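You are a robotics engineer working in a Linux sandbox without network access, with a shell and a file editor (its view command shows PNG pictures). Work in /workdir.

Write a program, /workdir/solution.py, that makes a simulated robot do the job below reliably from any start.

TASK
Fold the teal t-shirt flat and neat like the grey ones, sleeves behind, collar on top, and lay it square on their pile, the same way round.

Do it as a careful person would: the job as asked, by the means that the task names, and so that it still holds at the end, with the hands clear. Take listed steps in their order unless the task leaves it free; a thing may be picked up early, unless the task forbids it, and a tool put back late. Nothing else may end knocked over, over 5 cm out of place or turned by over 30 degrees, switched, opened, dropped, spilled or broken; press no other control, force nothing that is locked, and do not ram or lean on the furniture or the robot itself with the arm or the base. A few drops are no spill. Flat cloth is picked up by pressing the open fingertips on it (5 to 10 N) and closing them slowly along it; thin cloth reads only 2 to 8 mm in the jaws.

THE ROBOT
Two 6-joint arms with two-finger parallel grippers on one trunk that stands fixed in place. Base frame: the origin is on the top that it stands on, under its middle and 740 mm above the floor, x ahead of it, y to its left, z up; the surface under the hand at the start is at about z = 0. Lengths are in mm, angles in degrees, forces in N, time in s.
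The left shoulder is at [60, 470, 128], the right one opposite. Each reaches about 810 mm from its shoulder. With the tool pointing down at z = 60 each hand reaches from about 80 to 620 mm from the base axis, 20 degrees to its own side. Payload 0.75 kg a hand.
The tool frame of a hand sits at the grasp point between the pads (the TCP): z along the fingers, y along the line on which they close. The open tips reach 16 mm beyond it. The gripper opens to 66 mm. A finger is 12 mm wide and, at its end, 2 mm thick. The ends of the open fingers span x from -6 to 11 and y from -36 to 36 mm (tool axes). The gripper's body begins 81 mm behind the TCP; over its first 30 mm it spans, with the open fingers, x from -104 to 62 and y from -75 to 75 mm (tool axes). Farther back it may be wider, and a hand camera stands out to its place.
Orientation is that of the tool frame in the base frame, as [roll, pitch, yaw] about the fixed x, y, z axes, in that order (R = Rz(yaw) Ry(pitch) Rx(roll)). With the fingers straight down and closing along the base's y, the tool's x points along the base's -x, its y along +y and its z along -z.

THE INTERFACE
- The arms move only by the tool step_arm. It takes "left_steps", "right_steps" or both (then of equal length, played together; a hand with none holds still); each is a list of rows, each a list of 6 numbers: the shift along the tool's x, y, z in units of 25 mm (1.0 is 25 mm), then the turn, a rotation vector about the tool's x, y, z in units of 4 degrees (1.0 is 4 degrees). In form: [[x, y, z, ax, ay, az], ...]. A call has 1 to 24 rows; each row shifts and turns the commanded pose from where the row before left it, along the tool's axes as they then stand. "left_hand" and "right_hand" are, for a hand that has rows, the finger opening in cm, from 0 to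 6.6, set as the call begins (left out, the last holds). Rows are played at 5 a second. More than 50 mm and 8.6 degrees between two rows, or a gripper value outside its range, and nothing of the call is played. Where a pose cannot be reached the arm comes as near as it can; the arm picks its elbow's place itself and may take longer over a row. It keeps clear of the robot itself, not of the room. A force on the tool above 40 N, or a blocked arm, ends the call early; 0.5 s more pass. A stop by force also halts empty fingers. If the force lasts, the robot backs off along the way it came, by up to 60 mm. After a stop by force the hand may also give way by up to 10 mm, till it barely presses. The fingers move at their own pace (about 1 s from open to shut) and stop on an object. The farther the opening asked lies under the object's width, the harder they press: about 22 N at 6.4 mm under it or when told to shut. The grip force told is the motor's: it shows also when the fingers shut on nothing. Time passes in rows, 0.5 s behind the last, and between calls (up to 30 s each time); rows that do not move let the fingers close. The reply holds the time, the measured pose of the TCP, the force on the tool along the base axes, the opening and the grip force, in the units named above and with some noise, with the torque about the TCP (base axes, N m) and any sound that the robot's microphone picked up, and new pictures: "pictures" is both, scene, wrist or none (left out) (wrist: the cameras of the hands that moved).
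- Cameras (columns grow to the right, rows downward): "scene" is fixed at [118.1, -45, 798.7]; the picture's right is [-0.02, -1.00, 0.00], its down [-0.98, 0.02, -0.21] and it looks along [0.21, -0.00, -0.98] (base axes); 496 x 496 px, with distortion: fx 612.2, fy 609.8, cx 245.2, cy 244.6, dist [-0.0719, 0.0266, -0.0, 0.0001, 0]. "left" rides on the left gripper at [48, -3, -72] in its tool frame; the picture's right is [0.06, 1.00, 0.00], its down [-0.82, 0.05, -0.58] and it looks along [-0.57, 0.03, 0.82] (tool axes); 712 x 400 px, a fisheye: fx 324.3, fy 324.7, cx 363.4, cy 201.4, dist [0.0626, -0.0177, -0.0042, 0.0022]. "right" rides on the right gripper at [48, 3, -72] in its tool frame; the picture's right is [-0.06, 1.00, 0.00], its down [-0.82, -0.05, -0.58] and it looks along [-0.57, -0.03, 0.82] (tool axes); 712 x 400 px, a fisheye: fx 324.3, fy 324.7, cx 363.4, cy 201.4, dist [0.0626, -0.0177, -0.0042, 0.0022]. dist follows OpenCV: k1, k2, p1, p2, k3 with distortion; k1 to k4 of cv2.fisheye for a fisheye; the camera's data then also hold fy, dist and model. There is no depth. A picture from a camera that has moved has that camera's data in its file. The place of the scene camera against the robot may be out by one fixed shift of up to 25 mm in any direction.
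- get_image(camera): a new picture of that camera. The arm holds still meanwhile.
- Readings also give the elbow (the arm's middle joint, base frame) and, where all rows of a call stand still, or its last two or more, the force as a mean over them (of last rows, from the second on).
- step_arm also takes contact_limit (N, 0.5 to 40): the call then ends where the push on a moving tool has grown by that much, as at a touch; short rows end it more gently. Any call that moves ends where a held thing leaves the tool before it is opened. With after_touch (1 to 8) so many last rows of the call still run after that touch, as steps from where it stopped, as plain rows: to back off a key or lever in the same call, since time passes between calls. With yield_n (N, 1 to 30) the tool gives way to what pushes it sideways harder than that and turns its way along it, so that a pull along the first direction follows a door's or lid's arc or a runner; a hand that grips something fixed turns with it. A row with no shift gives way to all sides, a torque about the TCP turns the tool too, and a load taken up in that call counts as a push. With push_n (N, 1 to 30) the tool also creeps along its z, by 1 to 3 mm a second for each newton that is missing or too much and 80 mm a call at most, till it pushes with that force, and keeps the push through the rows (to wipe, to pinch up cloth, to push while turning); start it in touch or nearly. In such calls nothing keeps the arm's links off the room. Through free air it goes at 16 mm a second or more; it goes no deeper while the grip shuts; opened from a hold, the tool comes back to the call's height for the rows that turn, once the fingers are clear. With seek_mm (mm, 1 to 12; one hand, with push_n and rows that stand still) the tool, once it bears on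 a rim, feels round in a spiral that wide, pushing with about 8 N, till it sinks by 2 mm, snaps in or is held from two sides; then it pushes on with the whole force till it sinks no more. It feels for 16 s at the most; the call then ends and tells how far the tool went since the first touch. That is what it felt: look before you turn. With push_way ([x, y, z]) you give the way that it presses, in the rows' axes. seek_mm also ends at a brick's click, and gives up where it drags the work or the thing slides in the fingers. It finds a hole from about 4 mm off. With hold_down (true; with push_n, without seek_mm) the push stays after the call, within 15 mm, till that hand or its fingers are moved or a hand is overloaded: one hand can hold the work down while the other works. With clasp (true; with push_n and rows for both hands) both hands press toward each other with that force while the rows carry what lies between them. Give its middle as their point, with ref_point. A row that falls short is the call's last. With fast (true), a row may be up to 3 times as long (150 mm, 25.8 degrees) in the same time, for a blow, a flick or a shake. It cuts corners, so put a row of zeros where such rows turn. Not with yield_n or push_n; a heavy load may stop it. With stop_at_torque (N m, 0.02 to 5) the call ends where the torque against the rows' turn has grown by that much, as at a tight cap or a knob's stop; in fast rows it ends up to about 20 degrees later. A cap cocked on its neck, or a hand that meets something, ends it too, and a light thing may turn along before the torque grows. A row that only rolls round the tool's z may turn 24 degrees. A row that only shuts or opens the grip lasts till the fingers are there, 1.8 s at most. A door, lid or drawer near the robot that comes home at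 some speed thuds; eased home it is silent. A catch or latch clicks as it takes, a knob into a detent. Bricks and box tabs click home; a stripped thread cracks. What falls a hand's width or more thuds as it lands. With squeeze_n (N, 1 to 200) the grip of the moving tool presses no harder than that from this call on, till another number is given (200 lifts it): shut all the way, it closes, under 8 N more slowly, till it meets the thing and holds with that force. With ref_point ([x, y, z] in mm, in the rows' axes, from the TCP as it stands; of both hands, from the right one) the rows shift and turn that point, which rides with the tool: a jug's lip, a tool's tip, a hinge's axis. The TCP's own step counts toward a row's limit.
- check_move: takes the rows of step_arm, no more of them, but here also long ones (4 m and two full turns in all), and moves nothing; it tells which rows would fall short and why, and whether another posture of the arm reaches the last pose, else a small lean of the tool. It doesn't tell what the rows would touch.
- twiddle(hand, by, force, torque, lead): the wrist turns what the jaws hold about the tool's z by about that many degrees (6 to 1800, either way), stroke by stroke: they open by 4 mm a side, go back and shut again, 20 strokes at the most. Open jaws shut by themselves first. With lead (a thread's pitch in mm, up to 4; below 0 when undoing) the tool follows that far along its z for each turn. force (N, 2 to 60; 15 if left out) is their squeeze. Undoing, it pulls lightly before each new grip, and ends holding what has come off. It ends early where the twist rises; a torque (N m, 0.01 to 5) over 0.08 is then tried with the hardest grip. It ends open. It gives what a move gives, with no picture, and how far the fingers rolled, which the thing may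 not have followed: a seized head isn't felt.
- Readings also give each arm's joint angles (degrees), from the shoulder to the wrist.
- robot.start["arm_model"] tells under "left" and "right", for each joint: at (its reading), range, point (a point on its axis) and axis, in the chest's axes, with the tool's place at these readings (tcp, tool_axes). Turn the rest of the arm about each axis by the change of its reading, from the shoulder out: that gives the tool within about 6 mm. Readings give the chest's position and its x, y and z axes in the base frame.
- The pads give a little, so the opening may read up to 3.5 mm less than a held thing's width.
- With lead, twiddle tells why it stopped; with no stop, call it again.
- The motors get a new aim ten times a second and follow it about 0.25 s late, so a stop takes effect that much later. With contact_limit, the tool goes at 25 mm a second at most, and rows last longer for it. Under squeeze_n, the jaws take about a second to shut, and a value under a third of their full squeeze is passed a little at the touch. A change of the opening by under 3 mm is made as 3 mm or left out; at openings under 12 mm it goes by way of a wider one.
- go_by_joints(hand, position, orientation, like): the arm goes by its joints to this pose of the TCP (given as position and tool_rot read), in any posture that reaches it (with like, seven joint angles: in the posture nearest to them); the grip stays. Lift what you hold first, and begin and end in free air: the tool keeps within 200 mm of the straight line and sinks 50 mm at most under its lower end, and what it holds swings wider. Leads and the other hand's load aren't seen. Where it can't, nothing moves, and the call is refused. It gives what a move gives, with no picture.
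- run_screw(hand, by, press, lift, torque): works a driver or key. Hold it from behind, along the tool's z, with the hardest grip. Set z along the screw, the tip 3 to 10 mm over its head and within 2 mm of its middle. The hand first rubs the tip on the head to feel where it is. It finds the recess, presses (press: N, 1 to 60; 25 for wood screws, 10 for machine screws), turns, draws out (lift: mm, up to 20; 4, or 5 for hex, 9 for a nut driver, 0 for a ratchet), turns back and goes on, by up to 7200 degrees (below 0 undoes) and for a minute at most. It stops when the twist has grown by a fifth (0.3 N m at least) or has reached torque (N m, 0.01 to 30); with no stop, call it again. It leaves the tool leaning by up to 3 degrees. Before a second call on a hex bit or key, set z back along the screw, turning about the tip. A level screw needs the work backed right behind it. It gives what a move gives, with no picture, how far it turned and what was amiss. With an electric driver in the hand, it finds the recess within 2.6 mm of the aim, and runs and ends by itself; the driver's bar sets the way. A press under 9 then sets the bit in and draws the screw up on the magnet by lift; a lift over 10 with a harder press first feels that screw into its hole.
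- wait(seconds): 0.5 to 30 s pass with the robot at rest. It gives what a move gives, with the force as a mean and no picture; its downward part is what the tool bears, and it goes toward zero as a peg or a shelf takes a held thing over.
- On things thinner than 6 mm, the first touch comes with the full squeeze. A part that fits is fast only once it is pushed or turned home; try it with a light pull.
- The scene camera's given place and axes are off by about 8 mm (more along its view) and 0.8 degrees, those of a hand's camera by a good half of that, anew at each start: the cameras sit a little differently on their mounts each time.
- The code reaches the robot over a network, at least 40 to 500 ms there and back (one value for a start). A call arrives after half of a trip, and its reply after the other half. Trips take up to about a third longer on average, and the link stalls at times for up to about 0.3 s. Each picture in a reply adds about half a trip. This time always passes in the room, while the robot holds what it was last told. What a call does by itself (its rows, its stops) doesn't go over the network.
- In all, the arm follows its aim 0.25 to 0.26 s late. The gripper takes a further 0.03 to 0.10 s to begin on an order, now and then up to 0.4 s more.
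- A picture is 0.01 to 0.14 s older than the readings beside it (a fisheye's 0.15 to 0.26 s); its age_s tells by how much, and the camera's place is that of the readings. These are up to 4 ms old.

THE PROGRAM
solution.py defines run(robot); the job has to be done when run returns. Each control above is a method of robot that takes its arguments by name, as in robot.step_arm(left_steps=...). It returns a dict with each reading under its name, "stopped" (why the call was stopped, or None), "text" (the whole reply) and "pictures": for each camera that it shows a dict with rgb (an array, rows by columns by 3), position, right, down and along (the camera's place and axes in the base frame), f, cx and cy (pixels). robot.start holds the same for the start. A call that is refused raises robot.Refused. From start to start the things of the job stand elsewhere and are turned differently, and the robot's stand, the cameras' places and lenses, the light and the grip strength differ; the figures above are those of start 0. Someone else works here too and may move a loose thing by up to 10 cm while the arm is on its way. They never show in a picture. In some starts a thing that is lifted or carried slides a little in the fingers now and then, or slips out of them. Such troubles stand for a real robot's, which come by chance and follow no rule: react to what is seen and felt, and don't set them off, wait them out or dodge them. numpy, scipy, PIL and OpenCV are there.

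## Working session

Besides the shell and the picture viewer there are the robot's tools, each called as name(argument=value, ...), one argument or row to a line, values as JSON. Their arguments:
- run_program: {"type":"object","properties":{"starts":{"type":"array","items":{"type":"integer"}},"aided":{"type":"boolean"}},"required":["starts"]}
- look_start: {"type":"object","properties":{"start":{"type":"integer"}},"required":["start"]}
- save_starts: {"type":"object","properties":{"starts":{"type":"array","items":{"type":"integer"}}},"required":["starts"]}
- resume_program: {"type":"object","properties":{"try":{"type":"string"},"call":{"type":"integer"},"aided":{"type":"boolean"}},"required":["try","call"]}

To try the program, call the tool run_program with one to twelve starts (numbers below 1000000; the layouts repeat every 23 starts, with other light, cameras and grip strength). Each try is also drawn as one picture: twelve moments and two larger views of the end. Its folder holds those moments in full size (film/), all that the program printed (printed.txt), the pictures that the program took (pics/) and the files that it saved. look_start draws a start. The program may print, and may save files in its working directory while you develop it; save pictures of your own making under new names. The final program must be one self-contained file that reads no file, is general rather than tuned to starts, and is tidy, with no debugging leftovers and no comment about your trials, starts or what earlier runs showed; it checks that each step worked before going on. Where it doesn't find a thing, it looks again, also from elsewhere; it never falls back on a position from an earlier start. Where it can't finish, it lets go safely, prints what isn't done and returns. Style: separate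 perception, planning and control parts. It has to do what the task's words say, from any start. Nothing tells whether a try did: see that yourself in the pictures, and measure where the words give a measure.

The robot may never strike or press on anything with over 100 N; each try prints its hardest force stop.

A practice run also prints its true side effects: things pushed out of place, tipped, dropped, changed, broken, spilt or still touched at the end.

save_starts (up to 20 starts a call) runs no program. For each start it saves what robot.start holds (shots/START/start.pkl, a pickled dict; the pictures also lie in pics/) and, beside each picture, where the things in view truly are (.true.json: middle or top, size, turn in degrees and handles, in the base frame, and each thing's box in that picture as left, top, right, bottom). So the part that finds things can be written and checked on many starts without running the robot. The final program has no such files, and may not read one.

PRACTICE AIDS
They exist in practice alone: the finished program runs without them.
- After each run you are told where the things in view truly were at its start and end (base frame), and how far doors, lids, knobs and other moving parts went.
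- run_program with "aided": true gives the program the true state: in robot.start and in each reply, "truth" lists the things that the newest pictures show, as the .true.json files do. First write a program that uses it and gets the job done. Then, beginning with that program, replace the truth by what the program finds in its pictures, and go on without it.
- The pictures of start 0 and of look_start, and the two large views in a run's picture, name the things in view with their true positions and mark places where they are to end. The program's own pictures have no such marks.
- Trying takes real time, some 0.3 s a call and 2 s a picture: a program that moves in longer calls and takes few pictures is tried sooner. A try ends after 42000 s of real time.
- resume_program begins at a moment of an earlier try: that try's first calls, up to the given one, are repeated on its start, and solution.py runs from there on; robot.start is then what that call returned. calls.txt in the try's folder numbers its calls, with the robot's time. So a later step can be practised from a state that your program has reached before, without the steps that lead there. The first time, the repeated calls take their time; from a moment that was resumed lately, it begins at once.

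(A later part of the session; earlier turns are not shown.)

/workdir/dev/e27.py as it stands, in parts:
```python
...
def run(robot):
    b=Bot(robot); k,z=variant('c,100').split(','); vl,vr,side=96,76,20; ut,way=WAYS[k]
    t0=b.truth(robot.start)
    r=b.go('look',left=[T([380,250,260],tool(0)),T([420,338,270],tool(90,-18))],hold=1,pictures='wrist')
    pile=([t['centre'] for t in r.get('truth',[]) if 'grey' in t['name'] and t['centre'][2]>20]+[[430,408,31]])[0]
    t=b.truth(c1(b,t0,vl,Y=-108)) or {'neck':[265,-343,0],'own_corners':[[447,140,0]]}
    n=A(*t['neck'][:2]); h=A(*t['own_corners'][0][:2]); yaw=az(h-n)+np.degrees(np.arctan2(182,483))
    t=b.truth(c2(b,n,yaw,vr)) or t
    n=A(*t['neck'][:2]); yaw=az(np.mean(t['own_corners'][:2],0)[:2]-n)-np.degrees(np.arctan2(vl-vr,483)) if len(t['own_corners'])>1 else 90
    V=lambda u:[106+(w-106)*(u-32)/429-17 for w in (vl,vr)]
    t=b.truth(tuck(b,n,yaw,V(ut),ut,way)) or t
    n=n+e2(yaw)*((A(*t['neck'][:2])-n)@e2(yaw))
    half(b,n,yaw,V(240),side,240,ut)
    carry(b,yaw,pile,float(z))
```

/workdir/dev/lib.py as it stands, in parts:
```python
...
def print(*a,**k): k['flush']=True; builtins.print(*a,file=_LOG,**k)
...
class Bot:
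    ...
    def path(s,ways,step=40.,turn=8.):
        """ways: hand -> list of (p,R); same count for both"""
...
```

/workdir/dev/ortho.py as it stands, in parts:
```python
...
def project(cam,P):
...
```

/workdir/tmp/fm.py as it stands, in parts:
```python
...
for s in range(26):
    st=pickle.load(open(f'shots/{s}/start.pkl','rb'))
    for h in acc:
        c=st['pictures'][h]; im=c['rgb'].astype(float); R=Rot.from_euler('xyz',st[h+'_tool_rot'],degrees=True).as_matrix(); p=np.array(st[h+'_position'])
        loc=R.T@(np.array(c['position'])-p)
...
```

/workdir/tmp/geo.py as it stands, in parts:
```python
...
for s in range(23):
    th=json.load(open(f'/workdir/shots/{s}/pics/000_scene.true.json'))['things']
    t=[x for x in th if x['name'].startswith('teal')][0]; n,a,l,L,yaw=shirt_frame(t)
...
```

View /workdir/tmp/o.png

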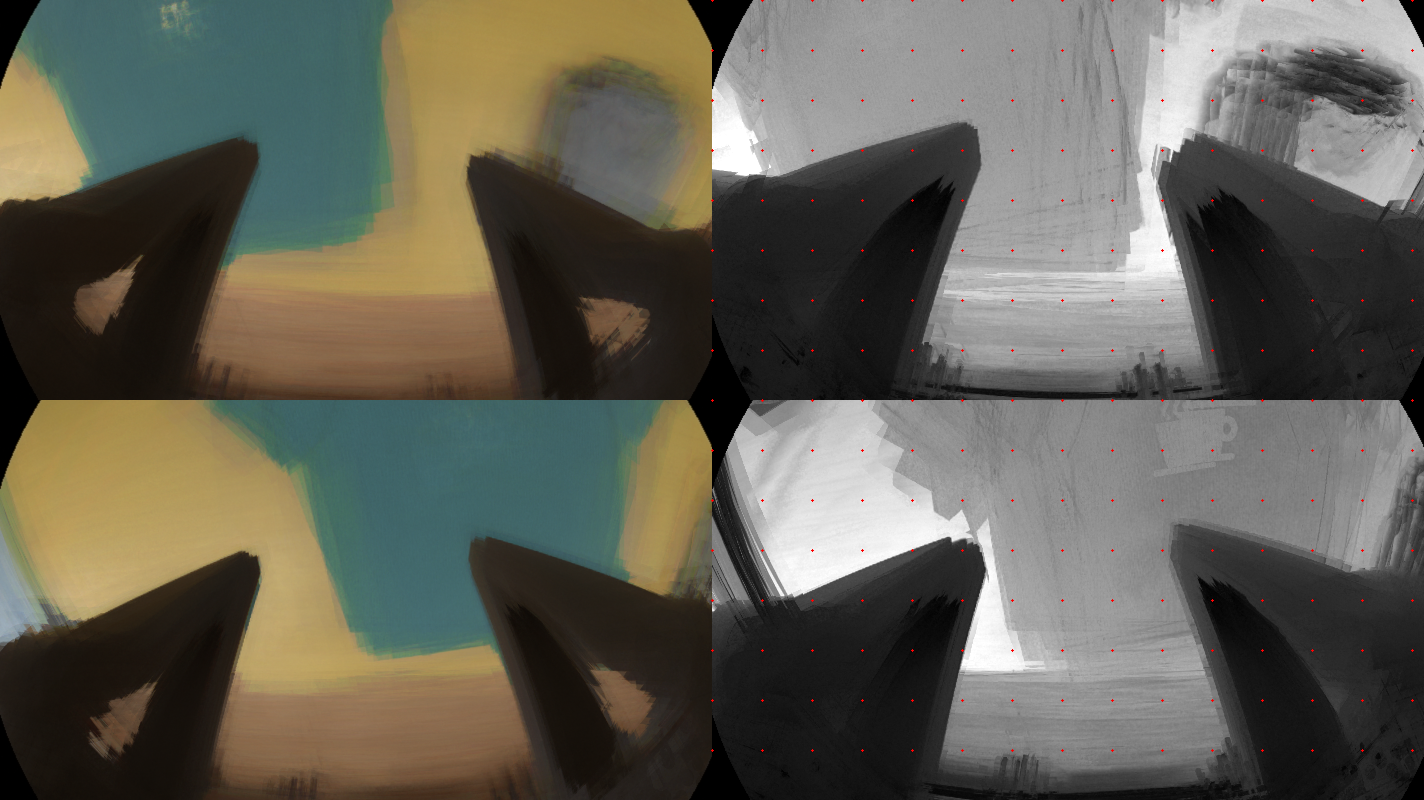

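```bash
cd /workdir; cat > tmp/outl.py <<'EOF'
import pickle,json,numpy as np,cv2,sys
sys.path.insert(0,'dev'); from ortho import project
from scipy.optimize import minimize
from scipy.ndimage import distance_transform_edt as edt,map_coordinates as mc
half=[(0,0),(-6,35),(-22,60),(97,274),(195,220),(180,182),(483,182)]
poly=np.array(half+[(u,-v) for u,v in half[:0:-1]],float)
U,V=np.meshgrid(np.arange(-60,540,1.),np.arange(-320,320,1.),indexing='ij')
m=np.zeros(U.shape,'u1'); cv2.fillPoly(m,[np.round((poly+[60,320])[:,::-1]).astype('i4')],1); D=edt(m)-edt(1-m)
acc=0;cnt=0;col=0
for s in range(26):
    st=pickle.load(open(f'shots/{s}/start.pkl','rb')); c=st['pictures']['scene']; im=c['rgb'].astype('f4')
    t=[x for x in json.load(open(f'shots/{s}/pics/000_scene.true.json'))['things'] if x['name'].startswith('teal')][0]
    n=np.array(t['neck'][:2]); h=np.mean(t['own_corners'][:2],0)[:2]; a=np.arctan2(*(h-n)[::-1])
    def get(x,k=1):
        u,v=U[::k,::k]*(1+x[3]/300),V[::k,::k]*(1+x[3]/300); b=a+x[2]/300
        P=np.stack([n[0]+x[0]+u*np.cos(b)-v*np.sin(b),n[1]+x[1]+u*np.sin(b)+v*np.cos(b),0*u+3],-1); cu,cv=project(c,P)
        return cv2.remap(im,cu.astype('f4'),cv.astype('f4'),cv2.INTER_LINEAR)
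    def lab(o):
        g=(o[...,1]-o[...,0])/(o[...,1]+o[...,0]+1); y=(o[...,0]-o[...,2])/(o[...,0]+o[...,2]+1)
        return g>.07,(y>.25)&(o.sum(-1)>150),g,y
    def cost(x):
        T,Y,_,_=lab(get(x,4)); d=np.clip(D[::4,::4],-12,12); return (Y*np.maximum(d,0)+T*np.maximum(-d,0)).sum()
    x=minimize(cost,np.zeros(4),method='Nelder-Mead',options=dict(initial_simplex=np.vstack([np.zeros(4),12*np.eye(4)]),xatol=.3,fatol=3)).x
    o=get(x); T,Y,g,y=lab(o); acc=acc+T; cnt=cnt+(T|Y|((o.sum(-1)>300)&(D>30))); 
    print(s,x.round(1),'teal g',np.percentile(g[(D>8)&T],[1,50]).round(2),'table g',np.percentile(g[(D<-8)&Y],[50,99.5]).round(2),'y',np.percentile(y[(D<-8)&Y],[1,50]).round(2))
A=acc/np.maximum(cnt,1); o=cv2.cvtColor((A*255).astype('u1'),cv2.COLOR_GRAY2BGR)
cv2.polylines(o,[np.round((poly+[60,320])[:,::-1]).astype('i4')],True,(0,0,255),1); cv2.imwrite('tmp/o.png',cv2.resize(o,None,fx=1.5,fy=1.5))
S=((A+A[:,::-1])/2>.5).astype('u1'); C=max(cv2.findContours(S,0,1)[0],key=len); P=cv2.approxPolyDP(C,1.2,True)[:,0,::-1]-[60,319.5]; print(P[P[:,1]>-5].tolist())
EOF
python3 tmp/outl.py
```

```text
0 [ 9.1 10.6 -1.8  0.9] teal g [0.14 0.24] table g [-0.06 -0.05] y [0.26 0.36]
1 [-9.2 -7.6 -4.9  2.4] teal g [0.14 0.21] table g [-0.09 -0.04] y [0.28 0.36]
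2 [26.4  1.3 -0.   4.4] teal g [0.15 0.23] table g [-0.07 -0.05] y [0.25 0.36]
3 [-12.8  -9.9  -0.2  -0.1] teal g [0.12 0.19] table g [-0.1  -0.02] y [0.28 0.41]
4 [-26.3  -8.8   0.7   1.1] teal g [0.13 0.21] table g [-0.09 -0.07] y [0.26 0.38]
5 [-22.8  -0.2   0.5  -0.9] teal g [0.12 0.22] table g [-0.09 -0.07] y [0.26 0.38]
6 [-8.2 -3.5  0.8  2.1] teal g [0.17 0.22] table g [-0.09 -0.07] y [0.27 0.36]
7 [ -0.4 -11.5  -2.    6.6] teal g [0.13 0.22] table g [-0.08 -0.07] y [0.27 0.38]
8 [-18.6  17.1  -3.9   3. ] teal g [0.17 0.21] table g [-0.09 -0.07] y [0.26 0.38]
9 [-23.7  20.9   2.2   2.9] teal g [0.13 0.22] table g [-0.09 -0.07] y [0.26 0.38]
10 [-22.4  12.7  -1.4   2.6] teal g [0.13 0.24] table g [-0.07 -0.05] y [0.25 0.32]
11 [-13.8  -9.9  -3.7   0.7] teal g [0.12 0.2 ] table g [-0.11 -0.07] y [0.3  0.43]
12 [-31.7  -4.2  -4.9  -2. ] teal g [0.15 0.22] table g [-0.09 -0.07] y [0.25 0.35]
13 [-11.4  -4.8   0.3   6. ] teal g [0.14 0.2 ] table g [-0.1  -0.05] y [0.31 0.39]
14 [ -1.2 -12.5   0.8   5.8] teal g [0.16 0.22] table g [-0.08 -0.07] y [0.26 0.33]
15 [ 7.1  5.1 -2.4 -1.7] teal g [0.14 0.23] table g [-0.08 -0.06] y [0.27 0.37]
16 [ 7.9 -9.2  2.1 -3.5] teal g [0.13 0.18] table g [-0.11 -0.06] y [0.26 0.39]
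17 [ 13.  -11.4   2.7   2.5] teal g [0.14 0.22] table g [-0.08 -0.06] y [0.26 0.35]
18 [19.1 11.6 -0.5  6.8] teal g [0.13 0.2 ] table g [-0.11 -0.08] y [0.29 0.41]
19 [10.4 -0.4 -2.  -2.3] teal g [0.16 0.23] table g [-0.08 -0.06] y [0.28 0.36]
20 [25.9 -5.2 -1.   0.1] teal g [0.14 0.2 ] table g [-0.1  -0.08] y [0.26 0.36]
21 [ 11.8 -19.8  -3.    3.3] teal g [0.16 0.23] table g [-0.08 -0.06] y [0.26 0.35]
22 [-11.9   9.9  -4.8   3.8] teal g [0.15 0.21] table g [-0.09 -0.05] y [0.28 0.37]
23 [ 0.5 29.9 -2.5  3.7] teal g [0.11 0.19] table g [-0.1  -0.08] y [0.26 0.38]
24 [11.6  4.6 -2.8  3.4] teal g [0.14 0.22] table g [-0.08 -0.07] y [0.25 0.35]
25 [-15.    9.4   3.1   7.3] teal g [0.15 0.23] table g [-0.08 -0.06] y [0.25 0.34]
[[479.0, 173.5], [476.0, 180.5], [194.0, 180.5], [190.0, 181.5], [188.0, 186.5], [201.0, 213.5], [201.0, 219.5], [108.0, 277.5], [102.0, 277.5], [95.0, 272.5], [34.0, 171.5], [19.0, 136.5], [-3.0, 76.5], [-8.0, 67.5], [-17.0, 59.5], [-17.0, 54.5], [-11.0, 48.5], [-7.0, 38.5], [-2.0, 14.5]]
```

View /workdir/tmp/o.png

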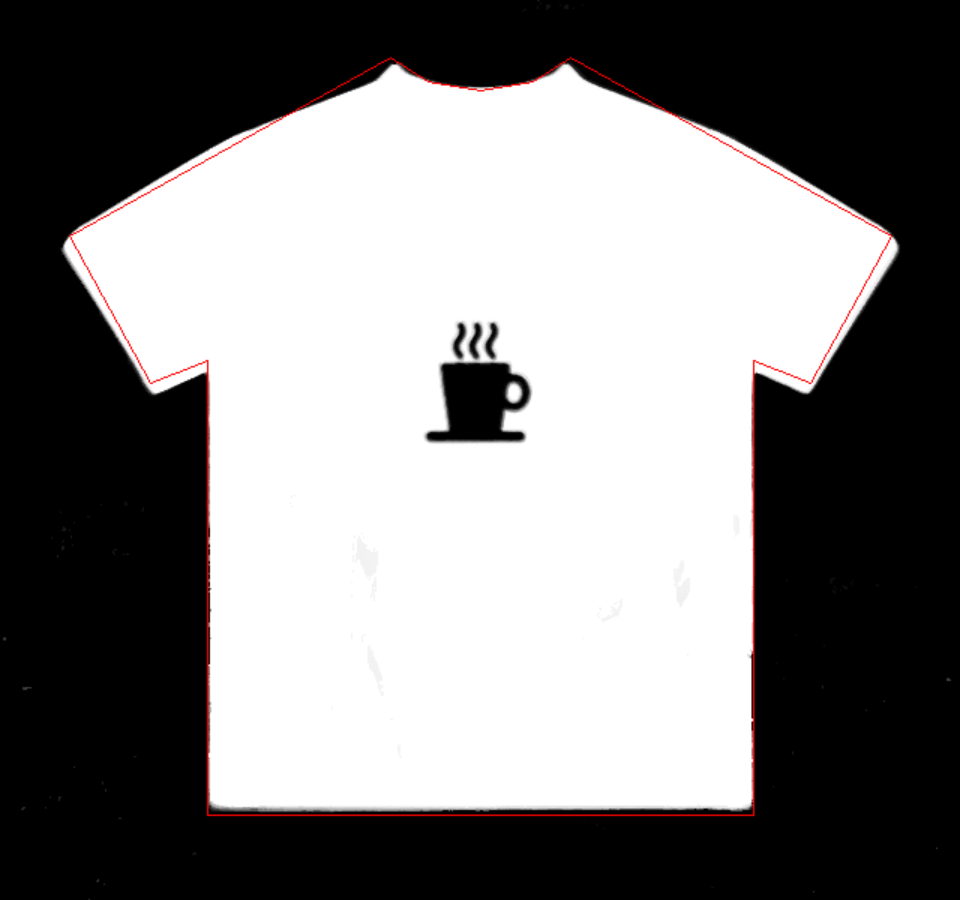

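```bash
cd /workdir; ls dev; cat dev/lib.py; cat dev/b.sh
```

```text
all.sh
b.sh
dry.py
e1.py
e10.py
e11.py
e12.py
e13.py
e14.py
e15.py
e16.py
e17.py
e18.py
e19.py
e2.py
e20.py
e21.py
e22.py
e23.py
e24.py
e25.py
e26.py
e27.py
e3.py
e4.py
e5.py
e6.py
e7.py
e8.py
e9.py
grid.py
hem.py
last.sh
lib.py
mont.py
ops.py
ops2.py
ortho.py
sc.sh
shear.py
side.py
trip.sh
v.sh
import time, pickle
import numpy as np, cv2
from scipy.spatial.transform import Rotation as Rot, Slerp
from PIL import Image

HANDS=('left','right')
import builtins,sys
_LOG=open('log.txt','w') if 'robot_link' in sys.argv[0] or sys.argv[0]=='solution.py' else sys.stdout
def print(*a,**k): k['flush']=True; builtins.print(*a,file=_LOG,**k)
def rpy(a): return Rot.from_euler('xyz',a,degrees=True).as_matrix()
def rz(d): return Rot.from_euler('z',d,degrees=True).as_matrix()
DOWN=np.diag([-1.,1.,-1.])
def tool(yaw=0.,pitch=0.,roll=0.):
    """yaw about base z; pitch>0: fingers point toward the yawed +x; roll>0: fingers point toward yawed +y"""
    return rz(yaw)@Rot.from_euler('x',roll,degrees=True).as_matrix()@Rot.from_euler('y',-pitch,degrees=True).as_matrix()@DOWN
def A(*a): return np.array(a,float)

class Bot:
    def __init__(s,robot,cmd=None):
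        s.r=robot; s.last=robot.start; s.n=0; s.t0=time.time()
        s.cmd={h:s.meas(h) for h in HANDS}
        s.log={}
        import glob
        if s.last['clock']==0:
            for h in HANDS: s.cmd[h]=(s.cmd[h][0],tool(0))
        else:
            for f in sorted(glob.glob('/workdir/runs/*/cmds.pkl')):
                d=pickle.load(open(f,'rb'))
                if s.key() in d: s.cmd=d[s.key()]; print('cmd from',f)
    def key(s): return (s.last['clock'],tuple(s.last['left_position']),tuple(s.last['right_position']))
    def save(s):
        s.log[s.key()]=dict(s.cmd); pickle.dump(s.log,open('cmds.pkl','wb'))
    def meas(s,h): return np.array(s.last[h+'_position'],float), rpy(s.last[h+'_tool_rot'])
    def show(s,tag):
        o=f"[{s.n}] {tag} t={s.last['clock']} rt={time.time()-s.t0:.0f} stop={s.last['stopped']}"
        for h in HANDS:
            p,R=s.meas(h); cp,cR=s.cmd[h]
            o+=f"\n    {h[0]} tip={np.round(p+16*R[:,2])} e={np.round(p-cp)} r={np.round(Rot.from_matrix(R@cR.T).as_rotvec(degrees=True),1)} w={np.linalg.norm(p-200*R[:,2]-SH[h]):.0f} F={np.round(s.last[h+'_force'])} gap={s.last[h+'_finger_gap']} gf={s.last[h+'_gripper_force']}"
        print(o,flush=True)
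    def call(s,name,tag='',**k):
        r=getattr(s.r,name)(**k); s.n+=1
        if 'left_position' in r or 'right_position' in r: s.last={**s.last,**r}
        s.save()
        if tag is not None: s.show(tag or name)
        for ln in r.get('text','').split('\n'):
            if not ln.startswith(('left_','right_','clock','chest','left joints','right joints')) and name!='get_image': print('   TEXT',ln[:300])
        return r
    def rows(s,h,poses):
        p,R=s.cmd[h]; out=[]
        for q,Q in poses:
            out.append([*(R.T@(q-p)/25),*(Rot.from_matrix(R.T@Q).as_rotvec(degrees=True)/4)]); p,R=q,Q
        s.cmd[h]=(np.array(p,float),R)
        return [[float(v) for v in r] for r in out]
    def play(s,paths,tag='',**k):
        n=len(next(iter(paths.values())))
        paths={h:[reachable(h,*x) for x in pp] for h,pp in paths.items()}
        paths=s.path(paths,48,8.4); n=len(next(iter(paths.values())))
        for h,pp in paths.items():
            q=np.array([joints(h,*x) for x in pp])
            if np.abs(q[:,5]).max()>172 or q[:,4].max()>124 or np.abs(q[:,3]).max()>172: print('   JOINT WARN',h,q.min(0).round(),q.max(0).round())
        for i in range(0,n,24):
            kk=dict(k)
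            if i+24<n: kk.pop('pictures',None)
            for h,pp in paths.items(): kk[h+'_steps']=s.rows(h,pp[i:i+24])
            r=s.call('step_arm',tag,**kk)
            if r['stopped'] or 'out of reach' in r['text'] or 'short by' in r['text']:
                raise RuntimeError('call ended early')
        return r
    def path(s,ways,step=40.,turn=8.):
        """ways: hand -> list of (p,R); same count for both"""
        cur={h:s.cmd[h] for h in ways}; out={h:[] for h in ways}
        for i in range(len(next(iter(ways.values())))):
            n=1; tg={}
            for h in ways:
                q,Q=ways[h][i]; q=cur[h][0] if q is None else np.array(q,float); Q=cur[h][1] if Q is None else Q
                tg[h]=(q,Q)
                n=max(n,int(np.ceil(np.linalg.norm(q-cur[h][0])/step)),int(np.ceil(np.degrees(Rot.from_matrix(cur[h][1].T@Q).magnitude())/turn)))
            for h in ways:
                p,R=cur[h]; q,Q=tg[h]; rv=Rot.from_matrix(R.T@Q).as_rotvec()
                out[h]+=[(p+(q-p)*j/n,R@Rot.from_rotvec(rv*j/n).as_matrix()) for j in range(1,n+1)]
                cur[h]=tg[h]
        return out
    def go(s,tag='',left=None,right=None,step=40.,turn=8.,hold=0,**k):
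        ways={h:(w if isinstance(w,list) else [w]) for h,w in (('left',left),('right',right)) if w is not None}
        P=s.path(ways,step,turn)
        for h in P: P[h]+=[P[h][-1]]*hold
        return s.play(P,tag,**k)
    def still(s,hands,n,tag='',**k):
        return s.play({h:[s.cmd[h]]*n for h in hands},tag,**k)
    def pic(s,cam):
        r=s.call('get_image',None,camera=cam); return r['pictures'][cam]
    def sync(s,h): s.cmd[h]=s.meas(h)
    def settle(s,tg,tag='settle',n=1,**k):
        """shift the command by the measured error; the tracked command is then the target"""
        for _ in range(n):
            for h,(q,Q) in tg.items():
                s.cmd[h]=(s.meas(h)[0],s.cmd[h][1])
            r=s.go(tag,**{h:(q,Q) for h,(q,Q) in tg.items()},step=15,**k)
        return r
    def pinch(s,tg,gap=4.0,force=8,zt=4.,pics=None,slow=False):
        """tg: hand -> (xy of the tips, R)"""
        hs=list(tg)
        at=lambda h,z:(A(*tg[h][0][:2],z)-16*tg[h][1][:,2],tg[h][1])
        s.go('over',**{h:at(h,zt+50) for h in hs},**{h+'_hand':gap for h in hs})
        s.go('low',**{h:at(h,zt+12) for h in hs},step=15)
        s.settle({h:at(h,zt+5) for h in hs})
        k={'pictures':pics} if pics else {}
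        s.still(hs,5,'press',push_n=force,**k)
        r=s.play({h:[(s.cmd[h][0]+A(0,0,.1*(i+1)),s.cmd[h][1]) for i in range(6)] for h in hs},'close',**{h+'_hand':0 for h in hs})
        for h in hs: s.cmd[h]=(s.meas(h)[0]+12*s.cmd[h][1][:,2],s.cmd[h][1])
        s.save()
        return r
    def tip(s,h):
        p,R=s.meas(h); return p+16*R[:,2]
    def truth(s,r=None):
        for t in (r or s.last).get('truth',[]):
            if 'grey' in t['name']: print('   GREY',t['centre'],t['yaw'])
        for t in (r or s.last).get('truth',[]):
            if t['name'].startswith('teal'):
                print('   TRUTH',str({k:v for k,v in t.items() if k not in('name','box','corners')}).replace('.0,',',').replace('.0]',']')); return t
def T(xyz,R): return (np.array(xyz,float)-16*R[:,2],R)
def unit(v): return np.array(v,float)/np.linalg.norm(v)
def shirt_frame(t):
    c=np.array(t['own_corners'],float)[:,:2]; hem=(c[0]+c[1])/2; n=np.array(t['neck'],float)[:2]
    a=unit(hem-n); return n,a,A(-a[1],a[0]),np.linalg.norm(hem-n),np.degrees(np.arctan2(a[1],a[0]))

SH={'left':A(60,470,128),'right':A(60,-470,128)}
def reachable(h,p,R):
    tip=p+16*R[:,2]; lim=np.interp(tip[2],[30,150],[590,562]); d=tip-SH[h]; ax=unit([d[1],-d[0],0])
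    def ok(a):
        Q=Rot.from_rotvec(ax*a).as_matrix()@R
        return np.linalg.norm(tip-216*Q[:,2]-SH[h])<=lim+.01 and joints(h,tip-16*Q[:,2],Q)[4]<=116.01
    if ok(0): return p,R
    hi=.1
    while not ok(hi) and hi<1.7: hi+=.1
    if hi>=1.7: print('   UNREACHABLE',h,tip)
    lo=hi-.1
    for _ in range(8):
        m=(lo+hi)/2; lo,hi=(lo,m) if ok(m) else (m,hi)
    Q=Rot.from_rotvec(ax*hi).as_matrix()@R
    return tip-16*Q[:,2],Q
def joints(h,p,R):
    w=p-200*R[:,2]-SH[h]; az=np.arctan2(w[1],w[0]); d=np.linalg.norm(w); L1,L2,off=306.,300.,np.radians(11.2)
    a=np.arccos(np.clip((L1*L1+d*d-L2*L2)/(2*L1*d),-1,1)); e=np.pi-np.arccos(np.clip((L1*L1+L2*L2-d*d)/(2*L1*L2),-1,1))
    up=np.arctan2(np.hypot(w[0],w[1]),w[2])-a
    F=Rot.from_euler('ZY',[az,up+e]).as_matrix()
    j5,j6,j7=Rot.from_matrix(F.T@R).as_euler('ZYZ')
    sg=-1 if h=='left' else 1
    return np.degrees([sg*az,up-off,e+off,sg*j5,j6,sg*j7])
def pair(c,ang,z,D,pl=0,pr=0,roll=0):
    """left hand at +D/2 along ang, right at -D/2; closing across; roll>0 points the fingers to the left of ang"""
    d=A(np.cos(np.radians(ang)),np.sin(np.radians(ang)))
    return T([*(c+d*D/2),z],tool(ang-180,pl,-roll)),T([*(c-d*D/2),z],tool(ang,pr,roll))
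def seq(b,tag,L_,**k):
    r=b.go(tag,left=[x[0] for x in L_],right=[x[1] for x in L_],**k); b.truth(r); return r
def across(c,ang,z,D,pl=0,pr=0,lean=0):
    """hands either side of an axis ang (collar->hem); closing along the axis; lean>0: fingers point toward the collar; pl, pr>0: fingers point inward"""
    n=A(-np.sin(np.radians(ang)),np.cos(np.radians(ang)))
    return T([*(c+n*D/2),z],tool(ang-90,pl,-lean)),T([*(c-n*D/2),z],tool(ang-90,-pr,-lean))
def e2(a): return A(np.cos(np.radians(a)),np.sin(np.radians(a)))
def tow(g0,h0,g1,h1,L=200.,n=24,k=.35):
    a0=g0-L*e2(h0); a1=g1-L*e2(h1); d=np.linalg.norm(a1-a0)*k
    c=[a0,a0+d*e2(h0),a1-d*e2(h1),a1]; out=[]
    for t in np.linspace(0,1,400):
        p=(1-t)**3*c[0]+3*t*(1-t)**2*c[1]+3*t*t*(1-t)*c[2]+t**3*c[3]
        v=(1-t)**2*(c[1]-c[0])+2*t*(1-t)*(c[2]-c[1])+t*t*(c[3]-c[2])
        out.append([*(p+L*unit(v)),np.degrees(np.arctan2(v[1],v[0]))])
    out=np.array(out); s=np.r_[0,np.cumsum(np.linalg.norm(np.diff(out[:,:2],axis=0),axis=1))]
    return np.array([np.interp(np.linspace(0,s[-1],n+1),s,out[:,i]) for i in range(3)]).T
def look(h,target,dist,az,el):
    """pose whose hand camera looks at target from azimuth az (direction of view) and elevation el"""
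    R=tool(az,90-el-35); return (np.array(target)-dist*(R@unit([-.57,0,.82]))-R@A(48,0,-72),R)

def sym(c,ang,z,D,inward=0,lean=0):
    """hands either side of an axis ang, closing along it, cameras outside/inside mirrored; lean>0: fingers point along +ang"""
    n=e2(ang+90)
    return T([*(c+n*D/2),z],tool(ang-90,inward,lean)),T([*(c-n*D/2),z],tool(ang+90,inward,-lean))
def need(h,xy,az,z=4.,lim=588.):
    """smallest pitch about the closing axis with which the hand reaches xy"""
    for p in range(0,61):
        if np.linalg.norm(A(*xy,z)-216*tool(az,p)[:,2]-SH[h])<=lim: return p
    return 60

def variant(default):
    import fcntl,os
    if _LOG is sys.stdout: return os.environ.get('V',default)
    with open('/workdir/tmp/queue.txt','r+') as f:
        fcntl.flock(f,fcntl.LOCK_EX); L=f.read().split(); f.seek(0); f.truncate(); f.write('\n'.join(L[1:]))
    v=L[0] if L else default; print('VARIANT',v); builtins.print('variant',v); return v
#!/bin/bash
cd /workdir; cat dev/lib.py dev/ops.py dev/ops2.py dev/$1.py > solution.py; shift; python3 dev/dry.py "$@" 2>&1 | tail -40
```

```bash
cd /workdir; cat dev/e27.py; wc dev/ops.py dev/ops2.py
```

```text
WAYS=dict(
 a=(372,[(-150,125,-35),(-135,98,-35),(-80,88,-30),(-25,62,-25),(12,14,-20)]),
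 c=(400,[(-150,95,-40),(-140,68,-40),(-85,60,-35),(-40,40,-30),(-4,14,-25)]),
 e=(385,[(-155,110,-38),(-142,83,-38),(-87,74,-33),(-37,51,-28),(2,14,-22)]))
def tuck(b,n,yaw,v,u,way):
    P=lambda a,z,lean=0:crossv(n,yaw,u+a,z,v,lean)
    L_,R_=P(0,80)
    b.go('pre',left=L_,right=R_,step=48)
    b.pinch({'left':(xy(L_),L_[1]),'right':(xy(R_),R_[1])},zt=9)
    seq(b,'lift',[P(-20,45)],step=30)
    seq(b,'lay',[P(*way[0])],step=22,hold=1)
    seq(b,'lay',[P(*w) for w in way[1:]],step=18)
    b.still(HANDS,1,'open',left_hand=2.6,right_hand=2.6)
    return seq(b,'up',[P(way[-1][0]+20,70,-10),(PK['left'],PK['right'])],step=48,pictures='scene')
def half(b,n,yaw,v,side,u,ut):
    x=ut-u; R=x+6
    P=lambda a,z,lean=0:crossv(n,yaw,u+a,z,v,lean,0,side*np.clip(a/(2*x-60),0,1))
    L_,R_=P(0,80)
    b.go('pre',left=L_,right=R_,step=48)
    b.pinch({'left':(xy(L_),L_[1]),'right':(xy(R_),R_[1])},zt=9)
    seq(b,'lift',[P(4,45)],step=30)
    W=[P(x-R*e2(t)[0],10+min(R,140)*e2(t)[1],np.interp(t,[40,130],[0,-22])) for t in (40,65,90,115,140,158,170)]
    seq(b,'lay',W[:3],step=26,pictures='wrist'); seq(b,'lay',W[3:],step=24)
    b.still(['right'],1,'open',right_hand=2.6)
    p,Q=b.cmd['right']; c=n+e2(yaw)*(u+2*x-120)
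    r=b.go('up',right=[(p+A(0,-10,60),Q),look('right',[c[0]+60,c[1]-20,10],260,125,42)],step=48,right_hand=6.6,hold=1,pictures='both'); b.truth(r)
def carry(b,yaw,pile,z=70,hd=-1):
    g0=b.tip('left')[:2]; g1=A(*pile[:2])+A(112,88); nrm=e2(az(g1-g0)+90)
    P=min((trail([g0,(g0+g1)/2+w*nrm,g1],yaw,off=41) for w in range(-80,81,4)),key=lambda P:abs(P[-1,2]-hd)); n=len(P); print(P[::4].round())
    Z=np.interp(np.arange(n),[0,5,n-8,n-1],[35,z,z,62])
    way=[T([p[0],p[1],zz],tool(p[2]-90,0,-20)) for p,zz in zip(P,Z)]
    b.go('look',right=look('right',[380,330,30],480,80,38),right_hand=6.6)
    for i,j in ((0,n-12),(n-12,n-6),(n-6,n)):
        b.truth(b.go('tow',left=way[i:j],step=30)); b.truth(b.call('get_image',None,camera='right'))
    b.still(['left'],1,'open',left_hand=2.6); endlook(b,pile)
def run(robot):
    b=Bot(robot); k,z=variant('c,100').split(','); vl,vr,side=96,76,20; ut,way=WAYS[k]
    t0=b.truth(robot.start)
    r=b.go('look',left=[T([380,250,260],tool(0)),T([420,338,270],tool(90,-18))],hold=1,pictures='wrist')
    pile=([t['centre'] for t in r.get('truth',[]) if 'grey' in t['name'] and t['centre'][2]>20]+[[430,408,31]])[0]
    t=b.truth(c1(b,t0,vl,Y=-108)) or {'neck':[265,-343,0],'own_corners':[[447,140,0]]}
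    n=A(*t['neck'][:2]); h=A(*t['own_corners'][0][:2]); yaw=az(h-n)+np.degrees(np.arctan2(182,483))
    t=b.truth(c2(b,n,yaw,vr)) or t
    n=A(*t['neck'][:2]); yaw=az(np.mean(t['own_corners'][:2],0)[:2]-n)-np.degrees(np.arctan2(vl-vr,483)) if len(t['own_corners'])>1 else 90
    V=lambda u:[106+(w-106)*(u-32)/429-17 for w in (vl,vr)]
    t=b.truth(tuck(b,n,yaw,V(ut),ut,way)) or t
    n=n+e2(yaw)*((A(*t['neck'][:2])-n)@e2(yaw))
    half(b,n,yaw,V(240),side,240,ut)
    carry(b,yaw,pile,float(z))
   55   164  3751 dev/ops.py
  150   320  9257 dev/ops2.py
  205   484 13008 total
```

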